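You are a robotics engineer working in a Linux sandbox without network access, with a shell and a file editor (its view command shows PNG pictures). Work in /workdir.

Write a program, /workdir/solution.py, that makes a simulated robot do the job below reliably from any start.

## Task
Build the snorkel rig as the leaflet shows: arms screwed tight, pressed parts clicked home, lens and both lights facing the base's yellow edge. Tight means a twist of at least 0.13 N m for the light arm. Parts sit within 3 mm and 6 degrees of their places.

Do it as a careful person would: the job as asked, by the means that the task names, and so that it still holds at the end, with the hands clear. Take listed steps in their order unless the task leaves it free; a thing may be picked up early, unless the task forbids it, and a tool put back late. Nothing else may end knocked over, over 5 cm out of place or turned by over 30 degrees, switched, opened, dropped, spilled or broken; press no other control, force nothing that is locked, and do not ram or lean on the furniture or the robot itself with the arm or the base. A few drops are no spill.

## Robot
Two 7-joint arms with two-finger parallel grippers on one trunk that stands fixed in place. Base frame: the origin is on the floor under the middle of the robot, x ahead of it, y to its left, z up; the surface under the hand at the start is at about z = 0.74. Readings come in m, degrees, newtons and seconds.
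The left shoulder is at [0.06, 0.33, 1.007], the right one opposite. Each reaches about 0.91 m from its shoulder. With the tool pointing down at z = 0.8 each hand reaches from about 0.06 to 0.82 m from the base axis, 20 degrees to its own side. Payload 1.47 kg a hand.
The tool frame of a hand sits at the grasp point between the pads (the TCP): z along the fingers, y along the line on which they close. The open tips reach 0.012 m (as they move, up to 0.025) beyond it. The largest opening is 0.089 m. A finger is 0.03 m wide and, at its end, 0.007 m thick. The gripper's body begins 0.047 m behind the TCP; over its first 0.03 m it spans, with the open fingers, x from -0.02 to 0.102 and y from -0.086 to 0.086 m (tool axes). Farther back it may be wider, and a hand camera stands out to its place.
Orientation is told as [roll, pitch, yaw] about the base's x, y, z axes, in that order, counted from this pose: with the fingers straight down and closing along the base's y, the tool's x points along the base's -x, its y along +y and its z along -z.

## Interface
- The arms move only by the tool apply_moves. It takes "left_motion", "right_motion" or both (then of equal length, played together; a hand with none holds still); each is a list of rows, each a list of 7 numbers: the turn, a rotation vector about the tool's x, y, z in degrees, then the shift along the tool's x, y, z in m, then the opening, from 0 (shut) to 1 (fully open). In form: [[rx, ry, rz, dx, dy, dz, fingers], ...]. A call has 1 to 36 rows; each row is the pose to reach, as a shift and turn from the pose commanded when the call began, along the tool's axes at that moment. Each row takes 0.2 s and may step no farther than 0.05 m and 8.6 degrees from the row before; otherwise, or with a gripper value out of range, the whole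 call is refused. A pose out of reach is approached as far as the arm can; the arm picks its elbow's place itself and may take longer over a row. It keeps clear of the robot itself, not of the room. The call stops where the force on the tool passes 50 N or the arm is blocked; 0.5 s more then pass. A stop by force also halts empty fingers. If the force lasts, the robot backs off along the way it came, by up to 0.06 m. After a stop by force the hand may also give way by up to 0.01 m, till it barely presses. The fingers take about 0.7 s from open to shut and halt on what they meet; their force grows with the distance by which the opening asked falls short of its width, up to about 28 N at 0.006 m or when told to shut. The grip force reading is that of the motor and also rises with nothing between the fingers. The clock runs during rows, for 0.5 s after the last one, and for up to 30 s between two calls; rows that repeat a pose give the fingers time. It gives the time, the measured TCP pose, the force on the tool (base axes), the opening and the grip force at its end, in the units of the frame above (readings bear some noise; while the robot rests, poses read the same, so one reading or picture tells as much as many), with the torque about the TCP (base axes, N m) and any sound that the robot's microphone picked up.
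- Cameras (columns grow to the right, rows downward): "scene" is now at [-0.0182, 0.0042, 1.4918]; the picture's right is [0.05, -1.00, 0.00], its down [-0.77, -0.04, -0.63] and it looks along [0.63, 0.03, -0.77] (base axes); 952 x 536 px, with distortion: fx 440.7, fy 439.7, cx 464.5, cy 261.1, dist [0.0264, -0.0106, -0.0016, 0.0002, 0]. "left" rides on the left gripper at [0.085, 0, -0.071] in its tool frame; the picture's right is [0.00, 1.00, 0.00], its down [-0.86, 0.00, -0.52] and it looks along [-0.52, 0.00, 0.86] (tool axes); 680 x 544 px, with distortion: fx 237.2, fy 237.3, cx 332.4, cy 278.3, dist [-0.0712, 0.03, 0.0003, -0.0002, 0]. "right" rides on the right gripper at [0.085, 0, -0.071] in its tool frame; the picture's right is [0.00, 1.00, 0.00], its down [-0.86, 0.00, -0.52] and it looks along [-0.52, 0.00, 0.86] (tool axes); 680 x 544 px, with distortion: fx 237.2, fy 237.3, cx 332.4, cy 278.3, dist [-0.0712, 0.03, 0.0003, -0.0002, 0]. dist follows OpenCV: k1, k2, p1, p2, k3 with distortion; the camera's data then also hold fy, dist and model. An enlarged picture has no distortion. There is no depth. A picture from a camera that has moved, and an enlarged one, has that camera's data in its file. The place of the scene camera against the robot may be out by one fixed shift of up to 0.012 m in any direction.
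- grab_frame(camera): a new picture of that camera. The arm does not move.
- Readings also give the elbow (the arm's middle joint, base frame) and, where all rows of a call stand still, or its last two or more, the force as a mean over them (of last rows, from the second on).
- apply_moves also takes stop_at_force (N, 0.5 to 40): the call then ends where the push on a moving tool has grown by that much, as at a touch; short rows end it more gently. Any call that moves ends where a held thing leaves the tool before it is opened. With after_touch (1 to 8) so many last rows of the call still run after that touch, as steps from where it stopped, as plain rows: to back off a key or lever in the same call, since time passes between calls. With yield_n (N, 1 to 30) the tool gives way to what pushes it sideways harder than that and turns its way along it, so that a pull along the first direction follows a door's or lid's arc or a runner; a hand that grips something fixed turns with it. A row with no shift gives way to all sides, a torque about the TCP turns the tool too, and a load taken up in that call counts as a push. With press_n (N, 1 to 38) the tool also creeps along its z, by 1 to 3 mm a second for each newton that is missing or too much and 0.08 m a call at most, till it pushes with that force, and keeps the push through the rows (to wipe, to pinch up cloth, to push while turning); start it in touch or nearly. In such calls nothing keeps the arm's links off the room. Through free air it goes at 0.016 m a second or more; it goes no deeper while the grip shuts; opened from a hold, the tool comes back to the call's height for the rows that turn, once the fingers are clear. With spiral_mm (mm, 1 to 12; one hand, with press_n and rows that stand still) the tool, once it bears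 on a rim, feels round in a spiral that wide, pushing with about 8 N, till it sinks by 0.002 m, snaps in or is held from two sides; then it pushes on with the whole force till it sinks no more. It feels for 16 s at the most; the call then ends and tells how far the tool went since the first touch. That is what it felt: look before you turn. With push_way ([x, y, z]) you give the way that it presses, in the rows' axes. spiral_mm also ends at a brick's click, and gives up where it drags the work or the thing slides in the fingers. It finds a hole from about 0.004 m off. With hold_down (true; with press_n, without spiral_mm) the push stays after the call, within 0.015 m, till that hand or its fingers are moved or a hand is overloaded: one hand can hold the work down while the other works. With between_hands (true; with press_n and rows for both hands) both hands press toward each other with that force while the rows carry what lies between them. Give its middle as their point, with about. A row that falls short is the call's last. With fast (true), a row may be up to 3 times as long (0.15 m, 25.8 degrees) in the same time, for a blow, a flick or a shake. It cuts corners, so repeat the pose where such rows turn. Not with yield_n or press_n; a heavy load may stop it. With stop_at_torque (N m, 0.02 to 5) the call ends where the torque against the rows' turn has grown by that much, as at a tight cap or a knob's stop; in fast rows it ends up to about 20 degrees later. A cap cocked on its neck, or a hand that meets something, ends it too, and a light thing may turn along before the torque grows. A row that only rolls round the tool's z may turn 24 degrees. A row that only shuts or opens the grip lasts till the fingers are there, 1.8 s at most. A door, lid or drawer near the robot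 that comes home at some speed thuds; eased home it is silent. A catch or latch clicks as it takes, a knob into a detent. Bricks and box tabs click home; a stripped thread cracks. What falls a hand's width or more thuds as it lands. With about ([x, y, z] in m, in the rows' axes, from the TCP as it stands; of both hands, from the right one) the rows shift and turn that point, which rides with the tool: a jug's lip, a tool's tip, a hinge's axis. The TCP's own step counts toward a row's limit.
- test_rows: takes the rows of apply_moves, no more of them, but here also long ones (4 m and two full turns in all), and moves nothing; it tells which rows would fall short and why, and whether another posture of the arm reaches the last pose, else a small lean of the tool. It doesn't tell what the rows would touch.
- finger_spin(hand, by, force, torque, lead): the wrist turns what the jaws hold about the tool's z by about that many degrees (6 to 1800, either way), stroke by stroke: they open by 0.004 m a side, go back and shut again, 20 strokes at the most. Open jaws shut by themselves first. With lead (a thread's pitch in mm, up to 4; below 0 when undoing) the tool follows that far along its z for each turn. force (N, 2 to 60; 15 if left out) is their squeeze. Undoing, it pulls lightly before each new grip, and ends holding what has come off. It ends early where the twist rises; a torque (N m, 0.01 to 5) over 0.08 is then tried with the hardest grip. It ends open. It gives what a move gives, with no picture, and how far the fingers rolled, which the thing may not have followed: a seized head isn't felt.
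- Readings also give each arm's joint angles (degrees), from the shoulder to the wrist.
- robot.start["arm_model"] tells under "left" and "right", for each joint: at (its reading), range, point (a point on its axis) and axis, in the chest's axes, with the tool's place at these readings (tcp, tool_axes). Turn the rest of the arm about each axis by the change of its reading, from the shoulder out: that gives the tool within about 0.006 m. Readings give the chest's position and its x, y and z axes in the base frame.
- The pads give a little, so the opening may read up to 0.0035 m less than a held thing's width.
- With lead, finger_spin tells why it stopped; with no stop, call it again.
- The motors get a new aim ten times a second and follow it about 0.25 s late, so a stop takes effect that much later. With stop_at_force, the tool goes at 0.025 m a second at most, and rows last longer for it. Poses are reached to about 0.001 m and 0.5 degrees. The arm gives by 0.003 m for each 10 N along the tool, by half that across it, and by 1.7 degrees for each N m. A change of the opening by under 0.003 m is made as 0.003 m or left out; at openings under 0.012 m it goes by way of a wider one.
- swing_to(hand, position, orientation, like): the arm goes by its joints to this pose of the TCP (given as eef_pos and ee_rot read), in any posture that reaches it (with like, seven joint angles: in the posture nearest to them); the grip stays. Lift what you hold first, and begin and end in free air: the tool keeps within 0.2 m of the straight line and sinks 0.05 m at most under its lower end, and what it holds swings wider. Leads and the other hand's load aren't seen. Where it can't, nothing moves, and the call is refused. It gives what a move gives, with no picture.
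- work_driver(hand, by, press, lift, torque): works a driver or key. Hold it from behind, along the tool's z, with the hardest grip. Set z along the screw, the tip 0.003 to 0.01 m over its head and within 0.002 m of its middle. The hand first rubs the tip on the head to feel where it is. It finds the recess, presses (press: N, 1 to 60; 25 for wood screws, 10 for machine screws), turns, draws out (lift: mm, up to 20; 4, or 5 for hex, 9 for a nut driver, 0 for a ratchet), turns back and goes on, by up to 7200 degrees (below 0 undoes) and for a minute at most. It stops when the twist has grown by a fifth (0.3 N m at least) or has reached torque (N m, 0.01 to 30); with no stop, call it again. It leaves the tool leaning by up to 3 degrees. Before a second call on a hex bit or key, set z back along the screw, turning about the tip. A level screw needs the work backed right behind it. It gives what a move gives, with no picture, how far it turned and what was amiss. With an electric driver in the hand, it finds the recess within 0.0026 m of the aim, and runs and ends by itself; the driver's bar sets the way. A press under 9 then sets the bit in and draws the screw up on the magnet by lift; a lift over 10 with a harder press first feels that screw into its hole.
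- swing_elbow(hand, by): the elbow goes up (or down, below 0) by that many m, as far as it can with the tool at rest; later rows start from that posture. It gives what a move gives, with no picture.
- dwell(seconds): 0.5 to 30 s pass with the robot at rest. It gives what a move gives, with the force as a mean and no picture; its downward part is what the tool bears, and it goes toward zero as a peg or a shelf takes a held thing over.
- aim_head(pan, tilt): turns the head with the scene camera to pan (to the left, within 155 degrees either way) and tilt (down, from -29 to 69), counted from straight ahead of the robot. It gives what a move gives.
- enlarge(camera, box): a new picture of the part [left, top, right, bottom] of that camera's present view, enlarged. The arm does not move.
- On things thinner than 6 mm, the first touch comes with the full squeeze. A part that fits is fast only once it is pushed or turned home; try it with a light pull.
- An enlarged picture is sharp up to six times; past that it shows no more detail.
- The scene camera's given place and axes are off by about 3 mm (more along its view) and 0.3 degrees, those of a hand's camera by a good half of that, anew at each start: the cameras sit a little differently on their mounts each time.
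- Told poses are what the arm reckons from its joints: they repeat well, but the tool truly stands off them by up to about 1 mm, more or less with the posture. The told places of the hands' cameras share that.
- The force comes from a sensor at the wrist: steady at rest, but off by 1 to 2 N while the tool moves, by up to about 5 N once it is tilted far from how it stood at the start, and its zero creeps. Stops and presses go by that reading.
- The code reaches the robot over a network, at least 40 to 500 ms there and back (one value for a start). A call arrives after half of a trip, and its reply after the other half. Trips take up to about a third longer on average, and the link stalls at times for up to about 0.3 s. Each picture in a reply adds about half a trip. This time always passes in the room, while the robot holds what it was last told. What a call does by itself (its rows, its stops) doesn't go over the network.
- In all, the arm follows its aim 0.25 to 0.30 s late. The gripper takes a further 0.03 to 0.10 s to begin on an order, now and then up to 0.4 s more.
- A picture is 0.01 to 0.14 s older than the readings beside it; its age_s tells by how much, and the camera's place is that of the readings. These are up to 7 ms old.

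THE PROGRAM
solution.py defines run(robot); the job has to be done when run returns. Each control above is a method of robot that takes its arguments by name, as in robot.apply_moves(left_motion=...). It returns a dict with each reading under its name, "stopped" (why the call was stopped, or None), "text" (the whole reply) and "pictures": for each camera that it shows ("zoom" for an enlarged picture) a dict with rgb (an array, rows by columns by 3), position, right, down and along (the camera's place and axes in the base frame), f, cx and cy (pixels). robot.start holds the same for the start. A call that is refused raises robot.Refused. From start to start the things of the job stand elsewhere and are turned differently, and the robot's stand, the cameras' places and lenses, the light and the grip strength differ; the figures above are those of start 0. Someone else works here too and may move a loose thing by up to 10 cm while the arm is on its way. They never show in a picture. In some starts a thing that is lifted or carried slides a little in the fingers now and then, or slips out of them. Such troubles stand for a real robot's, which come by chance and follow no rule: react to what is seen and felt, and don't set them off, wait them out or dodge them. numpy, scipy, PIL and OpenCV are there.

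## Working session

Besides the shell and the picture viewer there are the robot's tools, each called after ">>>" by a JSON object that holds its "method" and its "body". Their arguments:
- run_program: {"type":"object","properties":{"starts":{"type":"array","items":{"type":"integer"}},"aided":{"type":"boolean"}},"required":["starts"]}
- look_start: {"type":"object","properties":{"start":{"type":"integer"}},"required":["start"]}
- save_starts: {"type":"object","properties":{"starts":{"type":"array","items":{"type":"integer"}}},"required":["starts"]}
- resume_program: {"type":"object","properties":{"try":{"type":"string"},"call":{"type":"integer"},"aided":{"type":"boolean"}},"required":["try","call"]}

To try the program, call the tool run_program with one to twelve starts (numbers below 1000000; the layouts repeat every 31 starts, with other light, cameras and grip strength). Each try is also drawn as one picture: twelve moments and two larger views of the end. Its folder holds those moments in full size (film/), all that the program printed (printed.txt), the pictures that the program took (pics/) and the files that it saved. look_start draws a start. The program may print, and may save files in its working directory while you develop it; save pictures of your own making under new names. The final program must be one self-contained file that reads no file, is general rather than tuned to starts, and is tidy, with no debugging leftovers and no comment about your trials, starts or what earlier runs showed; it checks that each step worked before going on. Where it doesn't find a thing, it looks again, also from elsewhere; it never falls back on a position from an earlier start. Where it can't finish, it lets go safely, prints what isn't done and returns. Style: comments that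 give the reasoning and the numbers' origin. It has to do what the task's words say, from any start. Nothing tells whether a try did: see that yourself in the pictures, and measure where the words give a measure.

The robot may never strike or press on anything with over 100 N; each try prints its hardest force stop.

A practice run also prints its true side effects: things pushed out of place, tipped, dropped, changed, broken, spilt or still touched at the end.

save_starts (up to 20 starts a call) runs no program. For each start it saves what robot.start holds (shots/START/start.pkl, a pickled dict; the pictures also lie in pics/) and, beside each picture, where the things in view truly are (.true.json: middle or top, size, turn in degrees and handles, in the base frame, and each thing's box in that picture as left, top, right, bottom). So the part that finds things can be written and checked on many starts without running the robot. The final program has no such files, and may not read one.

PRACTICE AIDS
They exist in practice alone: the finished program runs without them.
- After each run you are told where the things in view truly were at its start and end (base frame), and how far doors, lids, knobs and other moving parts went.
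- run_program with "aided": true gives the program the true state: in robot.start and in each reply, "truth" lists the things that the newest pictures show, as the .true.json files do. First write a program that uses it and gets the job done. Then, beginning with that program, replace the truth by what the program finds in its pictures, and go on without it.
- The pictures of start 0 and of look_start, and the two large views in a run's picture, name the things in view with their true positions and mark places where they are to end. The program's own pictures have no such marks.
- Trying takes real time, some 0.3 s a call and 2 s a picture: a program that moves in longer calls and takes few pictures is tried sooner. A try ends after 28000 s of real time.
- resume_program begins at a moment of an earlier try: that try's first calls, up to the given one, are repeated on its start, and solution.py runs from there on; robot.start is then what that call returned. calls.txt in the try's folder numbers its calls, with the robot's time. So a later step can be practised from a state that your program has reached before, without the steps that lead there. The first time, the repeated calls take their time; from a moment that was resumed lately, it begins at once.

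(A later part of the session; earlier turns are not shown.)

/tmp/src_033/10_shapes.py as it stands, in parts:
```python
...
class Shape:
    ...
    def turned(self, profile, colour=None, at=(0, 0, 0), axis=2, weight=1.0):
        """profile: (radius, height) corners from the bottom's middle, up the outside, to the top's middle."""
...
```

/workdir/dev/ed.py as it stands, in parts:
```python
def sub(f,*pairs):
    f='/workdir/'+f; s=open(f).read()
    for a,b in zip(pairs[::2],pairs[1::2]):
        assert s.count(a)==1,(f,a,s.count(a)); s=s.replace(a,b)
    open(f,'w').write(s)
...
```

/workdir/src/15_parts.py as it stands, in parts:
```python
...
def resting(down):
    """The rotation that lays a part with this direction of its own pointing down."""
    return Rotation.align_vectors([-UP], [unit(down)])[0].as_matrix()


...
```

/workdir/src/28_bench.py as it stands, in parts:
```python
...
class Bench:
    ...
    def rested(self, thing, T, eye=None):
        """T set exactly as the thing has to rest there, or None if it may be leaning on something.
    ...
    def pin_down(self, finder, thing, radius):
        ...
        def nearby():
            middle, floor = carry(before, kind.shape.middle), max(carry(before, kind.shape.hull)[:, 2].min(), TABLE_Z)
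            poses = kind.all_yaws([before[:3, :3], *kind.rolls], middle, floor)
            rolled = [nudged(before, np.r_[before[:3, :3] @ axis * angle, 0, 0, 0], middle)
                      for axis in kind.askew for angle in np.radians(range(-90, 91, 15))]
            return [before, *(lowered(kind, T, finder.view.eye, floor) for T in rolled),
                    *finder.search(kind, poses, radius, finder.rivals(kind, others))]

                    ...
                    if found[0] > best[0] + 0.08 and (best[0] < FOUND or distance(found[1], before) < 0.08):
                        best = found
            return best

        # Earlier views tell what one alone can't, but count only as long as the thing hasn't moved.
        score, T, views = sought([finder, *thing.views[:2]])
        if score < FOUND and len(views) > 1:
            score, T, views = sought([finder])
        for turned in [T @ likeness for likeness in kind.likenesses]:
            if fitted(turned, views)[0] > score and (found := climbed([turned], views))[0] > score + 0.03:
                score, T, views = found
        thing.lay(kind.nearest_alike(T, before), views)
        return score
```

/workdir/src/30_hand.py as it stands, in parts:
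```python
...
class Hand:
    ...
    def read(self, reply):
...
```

```bash
cd /workdir && cat src/50_work.py
```

```text
# ----------------------------------------------------------------------------------------------
# The work
# ----------------------------------------------------------------------------------------------

CATCH = 3 * MM  # a catch holds a part up by under 2 mm, a rim that it has missed by over 5 mm
UPRIGHT_REACH = 0.67  # from the shoulder, for a hand that points straight down from over a light arm's top
ATTEMPTS = 12  # at one seat; a slip or a moved part costs one each


class Builder:
    def __init__(self, robot):
        self.robot, self.bench = robot, Bench()
        self.hands = [Hand(robot, name) for name in ("left", "right")]
        self.head = self.last_overview = None
        self.barred = []  # (hand, tool pose) pairs that have failed for the present seat
        self.errand = None  # the pair that a hand last set out for
        self.subject = None  # the thing that was last chosen for that seat

    # ---- Moving about

    def travel(self, hand, goal, purpose, opening=None):
        """Takes a hand through free air to a pose, once the other is home; tells whether it got there.

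        If it doesn't, or couldn't go on to the pose that is the purpose of it, that one is barred.
        Where no way leads there, the arm's posture may be at fault, so it tries once more from its home.
        """
        def way():
            poses = find_way(hand, goal, cloud)
            return poses if poses and hand.reaches([*poses, purpose]) else None

        cloud, self.errand = self.bench.cloud(), (hand, purpose)
        cramped = opening and opening > hand.opening + MM and clearance(hand, hand.aim, opening, cloud) < 3 * MM
        flipped = not hand.held and hand.joints[5] < 0  # a wrist that has bent the other way soon meets its limits
        self.park(None if cramped or flipped else hand)
        if opening:
            hand.set_opening(opening)
        if not (poses := way()) and not hand.is_home():
            self.park()
            poses = way()
        if poses and hand.follow(poses):
            return True
        self.barred.append(self.errand)
        return False

    def park(self, but=None):
        for hand in self.hands:
            if hand is not but and not hand.is_home():
                poses = find_way(hand, hand.home, self.bench.cloud())
                arrived = poses and hand.follow(poses)
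                if not arrived and hand.aim[2, 3] < hand.home[2, 3]:
                    hand.grope((hand.home[2, 3] - hand.aim[2, 3]) * UP, 0.005)
                if not arrived or np.abs(hand.joints - HOME_JOINTS).max() > 45:
                    hand.swing_home()

    def hover(self, points, earlier=(), hands=None):
        """Brings an empty hand's camera to where it looks down on these points; gives that hand, or None.

        It likes to be 55 degrees away from the earlier views, which may take a slanting one. Where the
        place is too far, the hand stays nearer, and at last leans outward.
        """
        middle, cloud = points.mean(0), self.bench.cloud()
        tall = [body for body in self.bench.bodies() if body[0].gap(carry(inverse(body[1]), [middle])) > 0.01]
        options = []
        for hand, roll, height, (nearer, lean), ahead in itertools.product(
                hands or self.hands, range(-120, 121, 30), (0.1, 0.16, 0.24),
                ((0, 0), (0.06, 0), (0.12, 0), (0.12, 30)), (-0.04, 0.04)[:1 + bool(earlier)]):
            inward = unit((hand.shoulder - middle) * (1, 1, 0))
            axes = tool_axes(hand.bearing(middle) + 180 + roll, lean * np.cross(UP, inward)[:2])
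            T = pose(middle + height * UP + ahead * axes[:, 0] + nearer * inward, axes)
            if np.isfinite(hand.effort(T)):
                frame = hand.camera.frame(T)
                unseen = 1 - frame.shows(points[::max(1, len(points) // 40)], tall).mean()
                cosines = [unit(frame.eye - middle) @ unit(each.view.eye - middle) for each in earlier]
                alike = max([np.cos(np.radians(55)), *cosines])
                options.append((hand.effort(T) + 8 * (height + nearer) + lean / 30 + 4 * unseen + 6 * alike, hand, T))
        roomy = (option for option in sorted(options, key=first) if clearance(*option[1:], WIDEST, cloud) > 0.02)
        for _, hand, T in itertools.islice(roomy, 0, 20, 4):
            if self.travel(hand, T, T, WIDEST):
                return hand
        return None

    # ---- Looking

    def overview(self, fine):
        """The table from the head, with both hands out of the way: in one picture, or finer in four."""
        self.park()
        self.head.whole.blockers = [hand.upper_arm() for hand in self.hands]
        zone = level_grid((0.2, 1.11), (-0.75, 0.76), 0.1).reshape(-1, 3)
        if self.bench.rim is not None:
            zone = np.vstack([np.c_[self.bench.rim, np.full(4, z)] for z in (TABLE_Z, TABLE_Z + 0.05)])
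        view = self.head.panorama(zone) if fine else self.head.look(zone)
        self.last_overview = Finder(view, self.head.table_rgb, np.array([0.6, 0, TABLE_Z]))
        return self.last_overview

    def survey(self):
        """Checks with the head that each thing is still at its place, and seeks those that aren't."""
        bench = self.bench
        sought = bench.review(self.overview(fine=False)) + bench.missing()
        if sought:
            finder, before = self.overview(fine=True), bench.base.pose
            if bench.base in sought:
                bench.seek(finder, [bench.base], FROM_AFAR)
                # With parts on it the base's two ends look alike, but a shove doesn't turn it right round.
                if angle_between(bench.base.pose, before) > 90:
                    bench.base.lay(bench.base.pose @ upright(0, 0, 0, 180))
            bench.seek(finder, [thing for thing in sought if thing is not bench.base], FROM_AFAR)
        bench.check_heading(self.last_overview.view)
        self.note_strays()

    def note_strays(self):
        """While a part is missing, any odd patch in the last overview may be it, and is kept clear of."""
        bench = self.bench
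        bench.strays = self.last_overview.strays(bench.bodies(), bench.rim) if bench.missing() else []

    def examine(self, hand, thing, radius=0.025):
        """Takes a loose thing's exact pose from the hand camera, about radius from where it was; gives its score."""
        view = hand.camera.look(carry(thing.pose, thing.kind.rough.hull), radius)
        return self.bench.pin_down(hand.camera.finder(view, thing.middle), thing, radius)

    def give_up_on(self, thing, believed):
        self.bench.mistaken.append((thing.kind, carry(believed, thing.kind.shape.middle)))
        thing.lose(believed)

    def inspect(self, hand, thing, radius=0.025):
        believed = thing.pose
        if self.examine(hand, thing, radius) < FOUND:
            self.give_up_on(thing, believed)
            raise Trouble(f"the {thing.kind.name} isn't where it was")

    def study(self, thing):
        """Looks at a loose thing till views from two sides agree, since one alone can suit a wrong pose;
        tells whether it is there."""
        believed, score = thing.pose, FOUND * bool(thing.views)
        for _ in range(3):
            if len(thing.views) < 2 and (hand := self.hover(carry(thing.pose, thing.kind.rough.hull), thing.views)):
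                score = self.examine(hand, thing)
        if score < FOUND:
            self.give_up_on(thing, believed)
        self.note_strays()
        return score >= FOUND

    def hunt(self, thing, seat=None):
        """Seeks with the hands' cameras what the head can't make out: at its seat, at odd patches, where it
        was lost, where its colour shows, round the rig that may hide it, and then all over the table."""
        bench, kind, finder, last = self.bench, thing.kind, self.last_overview, thing.last
        if seat and last is not None and np.hypot(*(last - seat.pose(bench))[:2, 3]) < 0.08:
            hand = self.hover(carry(seat.pose(bench), kind.rough.hull))
            if hand and self.verify(hand, thing, seat, felt=False):
                return self.note_strays()
        places = [points.mean(0) for points in bench.strays[:2] if len(points) > 20]
        places += [] if last is None else [carry(last, kind.shape.middle)]
        places += finder.seeds(kind, finder.rivals(kind, bench.bodies()), bench.rim)[:2]
        places += [] if thing is bench.base else list(carry(bench.base.pose, [(0, 0.1, 0), (0, -0.1, 0)]))
        grid = level_grid((0.34, 0.8), (-0.6, 0.61), 0.2).reshape(-1, 3)
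        places += sorted(grid[bench.inland(grid) > 0.04], key=lambda place: np.linalg.norm(place - (places or grid)[0]))
        for place in places:
            patch = level_grid(*[(-0.1, 0.11)] * 2, 0.05, 0).reshape(-1, 3) + (*place[:2], TABLE_Z + 0.03)
            if hand := self.hover(patch):
                close = hand.camera.finder(hand.camera.look(patch, 0.05), patch.mean(0))
                bench.seek(close, [thing], FROM_NEAR)
                if thing.loose is not None:
                    thing.views = [close]
                    if self.study(thing):
                        return
                    thing.last = last
        bench.mistaken = []
        raise Trouble(f"the {kind.name} is nowhere to be seen")

    def measure_hold(self, hand, views=(), good=0.85):
        """Takes from the hand camera how the part sits in the jaws; tells whether it has slid much.

        A slide is looked for unless the part scores well where it was.
        """
        kind, tool, before, others = hand.held.kind, hand.aim, hand.hold, self.bench.bodies()
        views = [hand.camera.look(carry(tool @ before, kind.rough.hull), 0.015), *views]
        if kind.soft:
            fingers = [(finger_shape(round(hand.width / MM)), tool)]
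            views = [view.narrowed(hand.opening / hand.width).place(view.pose, fingers) for view in views]
        finder = hand.camera.finder(views[0], carry(tool @ before, kind.shape.middle))
        pads, down = np.array([0, 0, tip_reach(hand.width) - 0.005]), unit(-tool[2, :3] * (1, 0, 1))
        # The pads fix the part along their closing line and against two of its turns, even when it slips.
        axes = tool[:3, :3] @ np.c_[np.cross(Y, down), Y, down]
        gripped = stiffness((0.4, 0.4, 0.7), (0.15, 0.3, 0.1), axes)
        sliding = stiffness((0.4, 0.15, 0.7), (0.3, 0.3, 2), axes)
        swivelling = stiffness((0.7, 4, 1.5), (2, 0.4, 2), axes)

        def fitted(spread, swivel=0, slide=0):
            """One view hardly tells a part that is turned and farther off from one that isn't. So the score
            has to pay for each mm and degree of slip, and least for a plain slide under the part's weight."""
            T = tool @ nudged(before, np.r_[0, np.radians(swivel), 0, slide * MM * down], pads)
            T, _ = fit(views, [(kind.shape, T)], spread, 3 * MM, others)
            slip = offset_from(inverse(tool) @ T, before, pads)
            degrees, (aside, sunk) = np.degrees(abs(slip[1])), np.abs(slip[3:] @ np.c_[np.cross(Y, down), down]) / MM
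            score = finder.score(kind, T, others)[0]
            return score - min(0.2, 0.015 * degrees + 0.025 * aside + 0.007 * sunk), score, inverse(tool) @ T, slip

        best = fitted(gripped)
        if best[0] < good:
            best = max(best, *(fitted(sliding, 0, slide) for slide in (0, 3, 6, 10, 15, 22)), key=first)
        if best[0] < 0.75:
            starts = itertools.product((0, -10, 10, -22, 22, -40, 40), (0, 5, 10))
            best = max(best, *(fitted(swivelling, *start) for start in starts), key=first)
        _, score, hold, slip = best
        if score < 0.3:
            raise Trouble(f"the {kind.name} can't be made out in the hand")
        hand.hold, slid = hold, np.linalg.norm(slip[3:]) > 3 * MM or np.linalg.norm(slip[:3]) > np.radians(3)
        if slid:
            hand.sunk += slip[5]
        return slid

    def has_slid(self, hand):
        """A thorough look at the hold. What can't be made out is lowered by feel alone."""
        try:
            return self.measure_hold(hand, good=1.0)
        except Trouble:
            return False

    def locate_rig(self, views, others):
        """Takes the base's pose from all that is mounted on it, since a press may have shifted it."""
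        bench = self.bench
        flat = upright(*bench.base.pose[:2, 3], TABLE_Z, yaw_of(bench.base.pose))
        rig = [(bench.base.kind.shape, flat), *bench.riders(bench.base, flat)]
        others = [*others, *(thing.body for thing in bench.placed(bench.base) if thing.seat is None)]
        best = (flat, 0.0)
        # Its 3 mm walls can hold a fit that is one edge out, above all along the base, where few edges tell.
        near = np.array([0 * X, X, -X, 2 * X, -2 * X, Y, -Y]) * 3 * MM
        for good, shifts in ((1, near), (0.55, level_grid(*[(-9 * MM, 10 * MM)] * 2, 6 * MM, 0).reshape(-1, 3))):
            if best[1] < good:
                found = best_fit(views, rig, shifts @ flat[:3, :3].T, RIG_ON_TABLE, 4 * MM, others)
                best = max(best, found, key=second)
        if best[1] < 0.3:
            raise Trouble("the base isn't where it was")
        bench.base.lay(best[0])

    def set_up(self):
        """Clears the head's view, learns where everything is, and sets the three cameras right."""
        bench, base = self.bench, self.bench.base
        for hand in self.hands:
            if self.head is None:
                hand.camera.calibrate()
                hand.move(shifted(hand.aim, UP * max(0.0, 1.05 - hand.aim[2, 3])))
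                hand.swing_home()
        self.robot.aim_head(pan=0, tilt=52)
        self.head = Camera(self.robot, "scene", self.robot.grab_frame(camera="scene")["pictures"]["scene"])
        finder = self.overview(fine=True)
        bench.find_table(finder)
        bench.seek(finder, [thing for thing in bench.things if thing.kind.name != "leaflet"], FROM_AFAR)
        self.note_strays()

        # The head's camera may be out by 12 mm and 0.3 degrees, or 24 mm on the table. A hand's look at the
        # base sets it right, and all that it saw.
        if base.pose is None:
            self.hunt(base)
        if not (hand := self.hover(carry(base.pose, base.kind.rough.hull))):
            raise Trouble("no hand gets over the base")
        self.inspect(hand, base, 0.035)
        self.park()
        view = self.head.look(carry(base.pose, base.kind.rough.hull), 0.03)
        shifts = level_grid(*[(-24 * MM, 25 * MM)] * 2, 6 * MM, 0).reshape(-1, 3)
        T, met = best_fit([view], [base.body], shifts, stiffness(0.2, 8), 5 * MM, bench.bodies(base))
        if met < 0.4:
            raise Trouble("the base has been moved")
        told, true = view.pose, self.head.whole.place(base.pose @ inverse(T) @ view.pose).pose
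        for thing in bench.placed(base):
            pixel = view.place(told).project(thing.middle)
            thing.lay(shifted(thing.pose, view.place(true).on_level(pixel, thing.middle[2])[0] - thing.middle))
< truncated lines 267-425 >
...h.free_spots():
                    place = spots[attempt % len(spots)]
                    self.put_down(hand, thing.kind.lying((hand.aim @ hand.hold)[:3, :3], *place))
        if any(hand.held for hand in self.hands):
            raise Trouble("there is nowhere to put a part down")

    def take_stock(self):
        """Begins a step, or takes it up again: after a failed attempt, how the part lies is not taken on trust."""
        self.clear_hands()
        self.survey()
        if self.subject and self.subject.loose is not None:
            self.subject.views = []
            self.study(self.subject)

    def draw_near(self, seats):
        """Pulls the rig nearer by its bar, if one of these seats is beyond an upright hand."""
        base, width = self.bench.base, 0.028
        ways = [[(hand.shoulder - seat.pose(self.bench)[:3, 3]) * (1, 1, 0) for hand in self.hands] for seat in seats]
        way = max((min(each, key=np.linalg.norm) for each in ways), key=np.linalg.norm)
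        if np.linalg.norm(way) < UPRIGHT_REACH:
            return
        self.take_stock()
        grasps = [base.pose @ pose((0, 0, 97 * MM + tip_reach(width)), tool_axes(yaw)) for yaw in (0, 180)]
        hand, grasp = min(itertools.product(self.hands, grasps), key=lambda pair: pair[0].effort(pair[1]))
        if not self.travel(hand, backed(grasp, STANDOFF), grasp, width + JAW_ROOM) or hand.grope(-STANDOFF * UP, 0.004):
            raise Trouble("no hand gets at the bar")
        hand.set_opening(0)
        hand.play(hand.steps([shifted(grasp, way - (UPRIGHT_REACH - 0.015) * unit(way))], 0.004))
        base.lay(shifted(base.pose, (hand.pose - grasp)[:3, 3] * (1, 1, 0)))
        hand.width = width
        self.let_go(hand, JAW_ROOM)

    def stage(self, seats):
        """Brings forward the parts that no arm would get at past the rig, once it has grown by these seats."""
        bench = self.bench
        self.take_stock()
        growth = [carry(shifted(bench.base.pose @ seat.place, 0.02 * UP), seat.kind.cloud) for seat in seats]
        cut_off = bench.loose(*(seat.kind for seat in seats))
        cloud = np.vstack([bench.cloud(*cut_off), *growth])  # the parts won't be in each other's way for long
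        for _ in range(10):
            cut_off = [thing for thing in cut_off if not Route(bench, self.hands, thing, None, cloud=cloud).found]
            if not cut_off:
                return
            thing, route = self.choose(cut_off, None)
            if self.take(thing, route):
                self.lift(route.hand, LIFT)
                self.clear_hands(growth)

    # ---- Mounting

    def lookout(self, hand, seat, tool):
        """The pose near a seat from which the camera sees most of its mouth past the held part."""
        bench, load = self.bench, (hand.held.kind.rough, hand.hold)
        receiver, cloud = seat.receiver.thing if seat.receiver else bench.base, bench.cloud()
        over = shifted(tool, (seat.travel + 0.02) * UP)
        room = min(0.01, clearance(hand, over, hand.opening, cloud, load)) - MM

        def merit(T):
            if not np.isfinite(hand.effort(T)) or clearance(hand, T, hand.opening, cloud, load) < room:
                return -np.inf
            others = [(hand.held.kind.shape, T @ hand.hold), *bench.bodies(receiver)]
            points, _, weight, _ = hand.camera.frame(T).edges_of(*receiver.body, others, seat.zone(bench))
            nearest = np.linalg.norm(points[:, None] - seat.zone(bench)[0], axis=2).argmin(1)
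            return np.bincount(nearest, weight, len(seat.mouths)).min()
        ahead = unit(tool[:3, 0] * (1, 1, 0))
        return max([over, *(shifted(over, turn(UP, a) @ ahead * 0.035) for a in range(90, 271, 45))], key=merit)

    def sight(self, hand, seat):
        """Measures the part in the hand and its seat with the same camera; tells whether the part has slid."""
        bench, kind = self.bench, hand.held.kind
        mouths, span = seat.zone(bench)
        wide = hand.camera.look(carry(bench.base.pose, bench.base.kind.rough.hull), 0.01)
        close = [hand.camera.look(np.vstack([mouth - span * UP / 2, mouth]), 0.8 * span) for mouth in mouths]
        slid = self.measure_hold(hand, close)
        load = (kind.shape, hand.aim @ hand.hold)
        self.locate_rig([wide, *close], [load])
        receiver = seat.receiver.thing if seat.receiver else bench.base
        nominal = bench.base.pose @ seat.receiver.place if seat.receiver else bench.base.pose
        T, met = fit(close, [receiver.body], stiffness((0.15, 0.15, 0.5), (1, 1, 0.3)), 2 * MM,
                     [load, *bench.bodies(receiver)], nominal, seat.zone(bench))
        if met > 0.35 and seat.receiver:
            receiver.seat = inverse(bench.base.pose) @ T
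        elif met > 0.35:
            receiver.lay(T)
        return slid

    def spiral(self, hand):
        """Feels round on the rim for the way in, lightly, since 7 N sideways would drag the base."""
        why = hand.play([hand.aim] * 3, press_n=5, spiral_mm=3, push_way=(-UP @ hand.aim[:3, :3]).tolist())
        return not re.search("slid|drag", str(why))

    def peck(self, hand, seat, level):
        """Seeks the way in by straight pushes. A spiral high on the rig would rock it and walk it round.

        A peg's chamfer and play take up 1.1 mm, so places 1.9 mm apart leave no gap.
        """
        middle = shifted(hand.aim, (level + seat.travel + 2.5 * MM - hand.aim[2, 3]) * UP)
        for radius, first_angle in ((1.9, 0), (3.3, 30), (3.8, 0)):
            for angle in range(first_angle, 360, 60):
                over = shifted(middle, turn(UP, angle) @ X * radius * MM)
                hand.play([shifted(hand.aim, (over - hand.aim)[2, 3] * UP), over, over])
                hand.feel(-(seat.travel + 2.5 * MM) * UP, force=9)
                if hand.pose[2, 3] - level < seat.travel / 2:
                    return True
        return False

    def insert(self, hand, seat, level):
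        """Lowers the part till the hand is at this level; tells whether it got as far as the catch or thread.

        A light touch stops it first. Then it pushes harder, as a chamfer or a snug fit may ask, and if that
        doesn't help it searches, once. A part that has slid down in the jaws only seems to be stuck.
        """
        enough, may_search = seat.travel - 2.5 * MM if seat.fixing == "screw" else CATCH, True
        for force in (4, *[9] * 7):
            before = hand.pose[2, 3] - level
            hand.feel(-(before + 2.5 * MM) * UP, force=force)
            if hand.pose[2, 3] - level < enough:
                return True
            if before - (hand.pose[2, 3] - level) > MM:
                hand.bear(0)
                continue
            hand.play([shifted(hand.pose, 0.5 * MM * UP)] * 2)
            if self.has_slid(hand) or not may_search:
                break
            if not (self.peck(hand, seat, level) if seat.aimed else self.spiral(hand)):
                break
            may_search = False
        return False

    def press(self, hand):
        """Presses till the catch clicks, as push fits take 6 to 30 N; tells whether it holds.

        If no click is heard a pull has to tell; 4.5 N is too little to raise the base.
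        """
        if not hand.clicked:
            hand.bear(33)
        hand.bear(0)
        holds = hand.clicked or hand.bear(-4.5)
        if holds and not hand.clicked:
            hand.bear(0)
        return holds

    def screw(self, hand, seat, level):
        """Runs an arm down its thread; tells whether it came tight, and at the bottom."""
        axis = seat.pose(self.bench)[:3, 3]
        # The wrist turns about the tool's own axis, so that is where the arm has to be.
        if np.hypot(*hand.hold[:2, 3]) > 1.5 * MM or lean_of(hand.hold @ pose(rotation=HANGING)) > 2:
            hand.set_opening(hand.width + RELEASE)
            hand.move(pose((*axis[:2], hand.aim[2, 3]), tool_axes(yaw_and_lean(hand.aim)[0])))
        fresh, tight, turned = hand.pose[2, 3] - level > CATCH, False, 0
        for twist in TWISTS:
            if not tight:
                tight, rolled = hand.spin(1440, twist)
                turned += rolled
        # The thread takes three turns. Tight within the first, it has started askew.
        if fresh and tight and turned < 360:
            hand.spin(-540, TWISTS[0])
            return False
        return tight

    def drive(self, hand, seat, level):
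        """Takes the held part down into its seat, makes it fast and lets go; False if it sticks, still held."""
        thing, base, start, hand.clicked = hand.held, self.bench.base, hand.aim, False
        if not self.insert(hand, seat, level):
            return False
        # The part has found the seat, so that is where the rig is, whether it was misjudged or has been dragged.
        base.lay(shifted(base.pose, (hand.pose - start)[:3, 3] * (1, 1, 0)))
        if seat.fixing == "press" and not self.press(hand):
            return False
        felt = seat.fixing != "screw" or self.screw(hand, seat, level)
        thing.lose(shifted(seat.pose(self.bench), np.clip(hand.pose[2, 3] - level, 0, seat.travel) * UP))
        self.let_go(hand)
        self.verify(hand, thing, seat, felt)
        if seat.thing is None:
            raise Trouble(f"the {thing.kind.name} isn't home")
        return True

    def mount(self, hand, seat, end):
        """Puts the held part in its seat, unless it has slid so much that this has to be planned anew."""
        bench = self.bench
        spin = inverse(seat.pose(bench)) @ end
        for _ in range(2):
            tool = seat.pose(bench) @ spin @ inverse(hand.hold)
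            if not self.travel(hand, self.lookout(hand, seat, tool), tool) or self.sight(hand, seat):
                return
            tool = seat.pose(bench) @ spin @ inverse(hand.hold)
            hand.move(*(shifted(tool, (seat.travel + over) * UP) for over in (0.015, 0.003)), metres=0.015)
            hand.unloaded = hand.force
            if self.drive(hand, seat, tool[2, 3]):
                return
            self.lift(hand, tool[2, 3] + seat.travel + 0.015 - hand.aim[2, 3])
        self.barred.append((hand, tool))
        raise Trouble(f"the {seat.kind.name} doesn't go in")

    def verify(self, hand, thing, seat, felt):
        """Looks whether a part is in its seat, on its way in, or not there; tells whether it was seen.

        Unless it is plainly home it is also looked at from another side. If it was felt to go home,
        a poor sight of it will do; what has to be made fast counts only then.
        """
        bench, kind, finders = self.bench, thing.kind, []
        home, others = seat.pose(bench), bench.bodies(thing)
        hull = carry(home, kind.rough.hull)
        points = np.vstack([hull, hull + min(seat.travel, 0.03) * UP])

        def fitted(rise):
            T, _ = fit([finder.view for finder in finders], [(kind.shape, shifted(home, rise * UP))],
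                       stiffness((1, 1, 3), (0.4, 0.4, 3)), 4 * MM, others)
            return np.mean([finder.score(kind, T, others)[0] for finder in finders]) - 0.1 * (rise > 0), T

        while hand:
            finders.insert(0, hand.camera.finder(hand.camera.look(points, 0.012), hull.mean(0)))
            score, T = fitted(0)
            if score < 0.75:
                score, T = max(map(fitted, np.arange(0, seat.travel + 0.005, 0.005)), key=first)
            plain = score > FOUND and (T - home)[2, 3] < 4 * MM
            hand = None if plain or len(finders) > 1 else self.hover(points, finders)
        if score < (0.25 if felt else FOUND):
            return False
        rise = (T - home)[2, 3] if felt else seat.rise(bench, T)
        if felt if seat.fixing else rise < 4 * MM:
            thing.seat, seat.thing = inverse(bench.base.pose) @ home, thing
        else:
            thing.lay(T, finders)
        return True

    def fill(self, seat):
        """Brings a part to this seat, by way of the table where it has to; each turn of the loop plans anew."""
        bench, goal = self.bench, seat
        self.take_stock()
        for thing in bench.missing():
            if thing.kind is seat.kind and seat.thing is None:
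                self.hunt(thing, seat)
        for _ in range(30):
            if seat.thing:
                return
            if hand := next((hand for hand in self.hands if hand.held), None):
                route = Route(bench, self.hands, hand.held, goal, hand, self.barred)
                if not route.found:
                    break
                if route.final:
                    self.mount(hand, seat, route.end)
                else:
                    self.put_down(hand, route.end)
                continue
            parts = sorted(bench.loose(seat.kind), key=lambda thing: distance(thing.pose, seat.pose(bench)))
            if seat.kind.name == "bar" and parts and parts[0].pose[2, 2] < -0.5:
                self.subject = parts[0]
                self.roll_over(parts[0])
                continue
            thing, route = self.choose(parts, seat)
            hand, goal = route.hand, route.seat
            if self.take(thing, route):
                # A part that is already part of the way in is driven on from there.
                rise = seat.rise(bench, hand.aim @ hand.hold) if goal else np.inf
                if rise > seat.mouths[0, 2] - 2 * MM or not self.drive(hand, seat, hand.aim[2, 3] - rise):
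                    self.lift(hand, LIFT)
        if seat.thing is None:
            raise Trouble(f"no way takes the {seat.kind.name} home")

    def persist(self, step, *arguments):
        """Takes a step up again after each trouble; gives the last one if it never got through."""
        self.barred, self.subject, trouble = [], None, None
        self.bench.mistaken, self.bench.lane = [], np.zeros((0, 3))
        for _ in range(ATTEMPTS):
            try:
                return step(*arguments)
            except Exception as error:  # a refused call or a fit that breaks down is met like any Trouble
                trouble = error
                if isinstance(error, Blocked) and self.errand:
                    self.barred.append(self.errand)
        return trouble

    def build(self):
        seats = leaflet_seats()
        trouble = self.persist(self.set_up)
        for i, seat in enumerate(seats):
            if not trouble and seats[i - 1].kind.name == "bar":  # the arms come next, which double the rig's height
                self.persist(self.draw_near, seats[i:i + 2])
                self.persist(self.stage, seats[i:])
            trouble = trouble or self.persist(self.fill, seat)
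        self.persist(self.clear_hands)
        self.persist(self.park)
        if trouble:
            print(f"Stopped: {trouble}. Not mounted:", ", ".join(seat.kind.name for seat in seats if not seat.thing))
        else:
            print("The snorkel rig is built.")


def run(robot):
    Builder(robot).build()
```

```bash
cd /workdir && sed -n 170,330p src/15_parts.py; cat dev/t_bar.py; cat /tmp/bar_a.txt | tail -30; cat /tmp/d183c.py; cat /tmp/d183d.py
```

```text
    """The rotation that lays a part with this direction of its own pointing down."""
    return Rotation.align_vectors([-UP], [unit(down)])[0].as_matrix()


class Kind:
    """One sort of thing: its shapes, the colour to seek it by, the ways it can lie and be held.

    period is the turn about its z after which it is the same again (0 if round); a tube is also the
    same upside down. usual and fallen name its own directions that may point down as it is laid out,
    and after a fall; it is put down only in a stable way. raised is how high its holder stands it.
    askew names an axis about which it may lie rolled, a soft kind gives in the jaws, and from the
    blind side its turn can't be told. likenesses are turns (rotation vectors, about its middle or
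    a pivot) that leave its outline much as it was, but not the marks on its faces.

    A pinch is a closing axis and the block (x, y, z ranges) between the two faces that the pads
    may press on; on a round part these faces are lines. The first pinch is the best.
    """

    def __init__(self, name, build, colour, count=1, period=360, usual=(-Z,), fallen=(), stable=(), pinches=(),
                 raised=0.0, tube=False, askew=(), soft=False, blind=(0, 0, 0), likenesses=(), pivot=None):
        self.name, self.colour, self.count, self.period = name, colour, count, period
        self.raised, self.askew, self.soft = raised * MM, askew, soft
        self.usual, self.fallen = [resting(d) for d in usual], [resting(d) for d in fallen]
        self.stable = [resting(d) for d in stable] or self.usual + self.fallen
        self.rolls = [resting(d) for d in np.unique([*usual, *fallen], axis=0) for axis in askew if abs(d @ axis) < 0.1]
        self.tumbled = [resting(turn(UP, round_about) @ turn(Y, over) @ -Z)
                        for over in range(22, 180 if fallen and not tube else 90, 22)
                        for round_about in spaced(0, period, 25 / np.sin(np.radians(over)))]
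        self.shape = Shape(build, 2.0 if name != "leaflet" else 8.0)
        self.rough = Shape(build, min(max(3.0, self.shape.radius / MM / 20), 8.0))
        self.cloud = np.vstack([self.rough.hull[::2], self.rough.patches[:, :3]])
        self.spins = [pose(rotation=turn(UP, angle)) for angle in range(0, 360, period or 15)]
        self.alike = self.spins + [pose((0, 0, self.shape.top), turn(X, 180)) @ spin for spin in self.spins if tube]
        pivot = self.shape.middle if pivot is None else pivot
        self.likenesses = [nudged(pose(), np.r_[np.radians(each), 0, 0, 0], pivot) for each in likenesses]
        self.downs = np.array([-(R @ same[:3, :3])[2] for R in self.stable + self.fallen for same in self.alike])
        self.grasps = [(T, width, firmness, rank + 3 * (unit(carry(T, HAND_EYE) - self.shape.middle) @ blind > 0.85))
                       for rank, pinch in enumerate(pinches) for T, width, firmness in self.grasps_on(*pinch)]

    @staticmethod
    def grasps_on(axis, *block):
        """(tool pose in the part's frame, width, firmness) for every way round to pinch this block.

        Firmness is the depth of the grip, but far less on a mere stub or off the part's middle, where
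        a push would tip it. A stub may also lie near a corner of the pads, which lets a leaning hand
        reach down to it. A low part can be turned over with the pads' corners off the table only
        between leans of 35 and 55 degrees, and no more than 4.8 mm deep. A plate that lies flat is taken by
        its edges with those corners, which end 1.4 mm over the table.
        """
        low, high = np.array(block, float).T * MM
        middle, size = (low + high) / 2, high - low
        face = np.stack(np.meshgrid(*np.linspace(low, high, 25).T), -1).reshape(-1, 3) - middle
        width, stub, plate = size @ axis, size.max() < 0.012, axis[1] == 0 and 0 < size[1] < 6 * MM
        turning = (35, 145, 215, 325) if not stub and (size * (1 - axis)).max() < 0.02 else ()
        for closing, angle in itertools.product((axis, -axis), (*range(0, 360, 10), *turning)):
            along = turn(closing, angle) @ (Y if axis[2] else -Z)
            across = np.cross(closing, along)
            axes, tips = np.c_[across, closing, along], along * tip_reach(width)
            depths = DEPTHS if angle % 10 == 0 else [0.0048]
            for aside, depth in itertools.product((-0.01, 0, 0.01) if stub else (0,), depths):
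                covered = face[np.abs(face @ across - aside) < 0.012] @ along
                if depth < np.ptp(covered) + 0.012:
                    tcp = middle + across * aside + along * (covered.min() + depth) - tips
                    firmness = min(depth, 6 * MM) / 2 if stub else depth / 10 if abs(middle[0]) > 0.02 else depth
                    yield pose(tcp, axes), width, firmness
            if plate and abs(along[1]) > 0.5:
                down = Y * np.sign(along[1])
                corner = 0.015 * across * np.sign(round(across @ down, 3))
                yield pose(middle + down * (size[1] / 2 - 1.4 * MM) - corner - tips, axes), width, 3 * MM

    def nearest_alike(self, T, other):
        """Of the poses that leave the thing as it is at T, the one that is turned least from another."""
        return min((T @ same for same in self.alike), key=lambda P: angle_between(P, other))

    def lying(self, rotation, x, y, floor):
        """Its pose with this rotation and its middle over (x, y), resting on a level floor."""
        lowest = (self.shape.hull @ rotation[2]).min()
        middle = rotation @ self.shape.middle
        return pose((x - middle[0], y - middle[1], floor - lowest), rotation)

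    def all_yaws(self, rotations, place, floor, step=None):
        """Poses at a place for these rotations, by default in steps that move its ends by some 5 mm."""
        step = step or np.clip(np.degrees(5 * MM / self.shape.radius), 3, 10)
        return [self.lying(turn(UP, yaw) @ R, *place[:2], floor) for R in rotations
                for yaw in np.arange(0, max(self.period, 1) if abs(R[2, 2]) > 0.999 else 360, step)]


def rolled_by(*degrees):
    """The directions of a part that point down when it has rolled so far about its y, to either side."""
    return [turn(Y, side * angle) @ -Z for angle in degrees for side in (1, -1)]


def round_pinch(radius, z):
    return [(Y, (0, 0), (-radius, radius), z)]


# In the order in which they are sought: plain and large things first, so that the greys are
# looked for only where nothing else explains the picture.
KINDS = {kind.name: kind for kind in (
    Kind("leaflet", leaflet_shape, "white", usual=[turn(X, 30) @ -Z]),
    Kind("base", base_shape, "slate"),
    Kind("float", float_shape, "orange", 4, 0, fallen=[X], pinches=round_pinch(23, (0, 42)), tube=True),
    Kind("grip", grip_shape, "blue", 2, 0, fallen=[X], pinches=round_pinch(14.9, (0, 84.6)), tube=True, soft=True),
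    Kind("lid", lid_shape, "teal", 1, 180, fallen=(Z, Y, X), likenesses=[180 * X],
         pinches=[(Y, (-45, 45), (-22.7, 22.7), (0, 23)), (Z, (-45, 45), (-22, 22), (0, 25))]),
    Kind("cartridge", cartridge_shape, "purple", 1, 180, fallen=(X, Y),
         pinches=[(axis, (-6, 6), (-14.5, 14.5), (0, 52)) for axis in (X, Y)]),
    Kind("level", level_shape, "green", 1, 0, fallen=(X, Z), likenesses=[180 * X], pinches=round_pinch(13, (0, 16.5))),
    # A light rests on its barrel and its socket, 80 degrees over. Its ribs can hold it at every 22.5 degrees
    # beyond that, and on the board's edge its socket hangs lower.
    Kind("light", light_shape, "yellow", 2, usual=rolled_by(80, 55, 101, 124, 146, 169),
         fallen=(-Z, Y, -Y, *rolled_by(101, 124, 146, 169)), stable=(-Z, Y, -Y, *rolled_by(80)),
         askew=[Y], blind=Z, likenesses=[180 * Z, 22 * Y, -22 * Y],
         pinches=[(Y, (-9, 9), (-31, 31), (20, 38)), (X, (-16, 16), (-14, 27), (29, 29)),
                  (Z, (0, 0), (-9, 9), (0, 45))]),
    Kind("filter", filter_shape, "red", 1, 180, fallen=(Y, X, turn(Y, -12) @ X), raised=6,
         pinches=[(axis, (-10.6, 10.6), (-2.45, 2.45), (38, 68)) for axis in (Y, X)]
         + [(Y, (-17.5, 17.5), (-2.55, 2.55), (0, 35))]),
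    Kind("board", board_shape, "wood", 1, 180),
    Kind("stand", stand_shape, "wood", 1, 180),
    Kind("rest", rest_shape, "wood", 1, 180),
    Kind("arm", arm_shape, "black", 2, 0, fallen=[turn(Y, -3.4) @ X], raised=12, pinches=round_pinch(7.8, (20, 104))),
    # The bar may lie with one edge on a block of its rest.
    # Upside down, the bar rests on its peg and an edge, 138 degrees over.
    Kind("bar", bar_shape, "steel", 1, 180, usual=[turn(X, a) @ -Z for a in (0, 20, 40)],
         fallen=[Y, turn(X, 138) @ -Z], stable=[-Z], askew=[X], likenesses=[180 * X], pivot=4 * MM * Z,
         pinches=[(Y, (-15, 15), (-14, 14), (0, 8)), (X, (-4.9, 4.9), (0, 0), (8, 17))]),
    Kind("camera", camera_shape, "white", fallen=BLOCK_SIDES, likenesses=180 * np.eye(3),
         pinches=[(axis, (-31, 31), (-15, 15), (0, 52)) for axis in (Y, X)]),
    # The filter's holder leaves the housing's front bare only above it and at the cartridge's end.
    Kind("housing", housing_shape, "clear", fallen=BLOCK_SIDES,
         pinches=[(Y, (-43, 43), (-19, 19), (31, 42)), (Y, (19, 43), (-19, 19), (0, 42)),
                  (Z, (-43, 43), (-19, 19), (0, 42))]),
)}


class Seat:
    """Where a part belongs on the base (mm), and how it goes there.

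    It slides the last travel mm in or on the receiver, an earlier seat's part or else the base, and
    then rests, is pressed or is screwed. The receiver's edges within span mm of the mouths (in the
    part's frame) are what the hand aims by. lean is the hand's lean that costs as much as a limit.
    An aimed part gets its heading from the hand alone, and keeps it once it has clicked.
    """

    def __init__(self, name, place, travel, span, receiver=None, fixing=None, lean=18.0, mouths=None, aimed=False):
        self.kind, self.place, self.receiver, self.aimed = KINDS[name], pose(np.array(place) * MM), receiver, aimed
        self.travel, self.span, self.fixing, self.lean = travel * MM, span * MM, fixing, lean
        self.mouths = np.array(mouths or [(0, 0, travel)]) * MM
        self.thing = None

    def pose(self, bench):
        """Its pose in the room, by where the receiver actually sits."""
        if self.receiver is None:
            return bench.base.pose @ self.place
        return self.receiver.thing.pose @ inverse(self.receiver.place) @ self.place

    def zone(self, bench):
        return carry(self.pose(bench), self.mouths), self.span

    def rise(self, bench, T):
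# replays first looks at bars; prints those whose roll changes
exec(open('/workdir/dev/cases.py').read().replace("source('40')","source('28')"))
def roll(T): return np.degrees(np.arctan2(T[2,1],T[2,2]))
n_=0; t0=time.time()
for run_ in sorted(sum((glob.glob(f'runs/{p}*') for p in sys.argv[1:]),[])):
    if run_.endswith('183'): continue
    log=open(run_+'/log.txt').read().splitlines(); prev=None
    for f_ in sorted(glob.glob(f'{run_}/cases/*_in_bar.pkl'))[:5]:
        n=int(f_.split('/')[-1][:3]); l=next((l for l in log if l.endswith(f'#{n}')),None)
        c=load_case(f_); b=c['bench']; t=b.things[c['index']]; v=c['views'][0]
        if l is None or c['T'] is None: continue
        cont=prev and ' n1 ' not in l; t.lay(*(prev if cont else (c['before'],[])))
        r=b.pin_down(Finder(v,c['hand']['rgb'],t.middle,1.2*MM),t,.008 if 'l  d[' in l or 'r  d[' in l else .025); prev=(t.pose,t.views); n_+=1
        if angle_between(t.kind.nearest_alike(t.pose,c['T']),c['T'])>4 or distance(t.pose,c['T'])>.004: print(run_[5:],n,'old %.0f new %.0f d%.0f'%(roll(c['T']),roll(t.pose),distance(t.pose,c['T'])*1e3),round(r,2),re.search(r' ([\d.]+ n\d) ',l).group(1),flush=True)
print(n_,'looks %.0fs'%(time.time()-t0))
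031_start104 46 old 4 new -174 d8 0.86 0.82 n2
031_start104 47 old 4 new -176 d8 0.71 0.71 n3
031_start131 61 old 10 new -170 d8 0.86 0.82 n2
031_start131 62 old -2 new -179 d8 0.79 0.81 n3
031_start51 46 old -0 new 138 d17 0.73 0.71 n1
031_start51 47 old 0 new 138 d15 0.63 0.62 n2
031_start55 65 old 3 new -143 d28 0.8 0.83 n1
031_start95 45 old 0 new 138 d19 0.59 0.58 n1
031_start95 46 old 0 new 179 d8 0.72 0.74 n2
031_start95 47 old -1 new -179 d8 0.76 0.77 n3
031_start95 48 old -1 new 180 d8 0.72 0.73 n3
031_start96 50 old 21 new -1 d3 0.66 0.54 n3
032_start124 51 old -9 new 177 d11 0.92 0.89 n1
032_start124 52 old -17 new 161 d8 0.91 0.86 n2
exec(open('/tmp/d183.py').read().split("if __name__")[0])
for ns in ((57,58,59),(61,62),(65,66),(69,70),(81,82)):
    prev=None
    for n in ns:
        c=load_case(glob.glob(f'runs/033_start183/cases/{n:03d}_*')[0]); b=c['bench']; t=b.things[c['index']]; v=c['views'][0]; k=t.kind
        t.lay(*(prev or (c['before'],[]))); t0=time.time()
        F=Finder(v,c['hand']['rgb'],t.middle,1.2*MM); r=b.pin_down(F,t,.025); prev=(t.pose,t.views); o=b.bodies(t)
        T2,_=fit([v],[(k.shape,c['T']@k.likenesses[0])],CLOSE_ASKEW,5*MM,o)
        print(n,'old',round(roll(c['T'])),round(F.rating(t.kind,c['T'],o),3),'flip',round(roll(T2)),round(F.rating(k,T2,o),3),'new',round(roll(t.pose)),round(r,3),t.middle*1e3,'%.1fs'%(time.time()-t0))
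exec(open('/tmp/d183.py').read().split("if __name__")[0])
k=KINDS['bar']
if sys.argv[1]=='1': k.usual=k.usual+k.fallen[1:]
for run_,n in (('037',1),('037',8),('033',65),('033',81)):
    c=load_case(glob.glob(f'runs/{run_}_start183/cases/{n:03d}_*')[0]); b=c['bench']; t=b.things[c['index']]; v=c['views'][0]; k=t.kind
    t.lay(c['before'],[]); t0=time.time()
    F=Finder(v,c['hand']['rgb'],t.middle,1.2*MM); r=b.pin_down(F,t,.025); o=b.bodies(t)
    print(sys.argv[1],n,'before',round(roll(c['before'])),'old',round(roll(c['T'])),round(F.rating(t.kind,c['T'],o),3),'new',round(roll(t.pose)),round(r,3),t.middle*1e3,'%.1fs'%(time.time()-t0))
```

```bash
cd /workdir && python3 - <<'E'
exec(open('/workdir/dev/ed.py').read())
sub('src/15_parts.py', """        self.rolls = [resting(d) for d in np.unique([*usual, *fallen], axis=0) for axis in askew if abs(d @ axis) < 0.1]
""", "")
sub('src/28_bench.py', "*kind.rolls]", "*(kind.usual if kind.askew else [])]",
"""        for turned in [T @ likeness for likeness in kind.likenesses]:
""", """        for turned in [T @ likeness for likeness in kind.likenesses]:
            # Glare can hide the bar's peg, so the bar counts as upside down only where it could rest so.
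            if kind.name == "bar" and turned[2, 2] < 0 and self.rested(thing, turned) is None:
                continue
""")
E
export OMP_NUM_THREADS=1
(time python3 dev/t_bar.py 031_start104 031_start131 031_start51 031_start55 031_start95 031_start96 032_start124) > /tmp/bar_b.txt 2>&1 &
(python3 /tmp/d183c.py; python3 /tmp/d183d.py 0) > /tmp/bar_c.txt 2>&1
wait; cat /tmp/bar_b.txt /tmp/bar_c.txt
```

```text
031_start55 65 old 3 new 29 d9 0.77 0.83 n1
031_start96 50 old 21 new -1 d3 0.66 0.54 n3
32 looks 263s

real	4m27.044s
user	3m39.316s
sys	0m0.165s
57 old -41 0.873 flip 139 0.943 new 138 0.943 [339.14 129.5  749.26] 3.7s
58 old -41 0.879 flip 137 0.935 new 138 0.92 [338.59 129.68 748.31] 0.3s
59 old -41 0.833 flip 139 0.841 new 138 0.853 [338.67 129.54 748.68] 0.4s
61 old -41 0.898 flip 139 0.947 new 138 0.946 [339.11 127.64 749.05] 4.0s
62 old -41 0.878 flip 137 0.934 new 138 0.91 [339.13 127.92 748.62] 0.3s
65 old 0 0.601 flip -177 0.382 new 0 0.601 [340.94 132.01 748.45] 18.6s
66 old -41 0.689 flip 139 0.819 new 138 0.797 [338.99 126.71 748.69] 9.7s
69 old -41 0.882 flip 139 0.935 new 138 0.939 [339.25 125.57 749.19] 3.4s
70 old -40 0.891 flip 137 0.942 new 138 0.899 [338.94 125.97 748.03] 0.3s
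81 old -37 0.777 flip 143 0.808 new -37 0.777 [336.55 129.58 758.68] 18.3s
82 old -41 0.748 flip 139 0.867 new 138 0.808 [341.5  124.13 748.54] 9.3s
0 1 before -38 old 0 0.685 new 0 0.685 [342.68 133.98 748.43] 15.6s
0 8 before 0 old 40 0.658 new 40 0.596 [313.82 169.27 749.05] 10.2s
0 65 before -41 old 0 0.601 new 0 0.601 [340.94 132.01 748.45] 17.9s
0 81 before -41 old -37 0.777 new -37 0.777 [336.55 129.58 758.68] 16.7s
```

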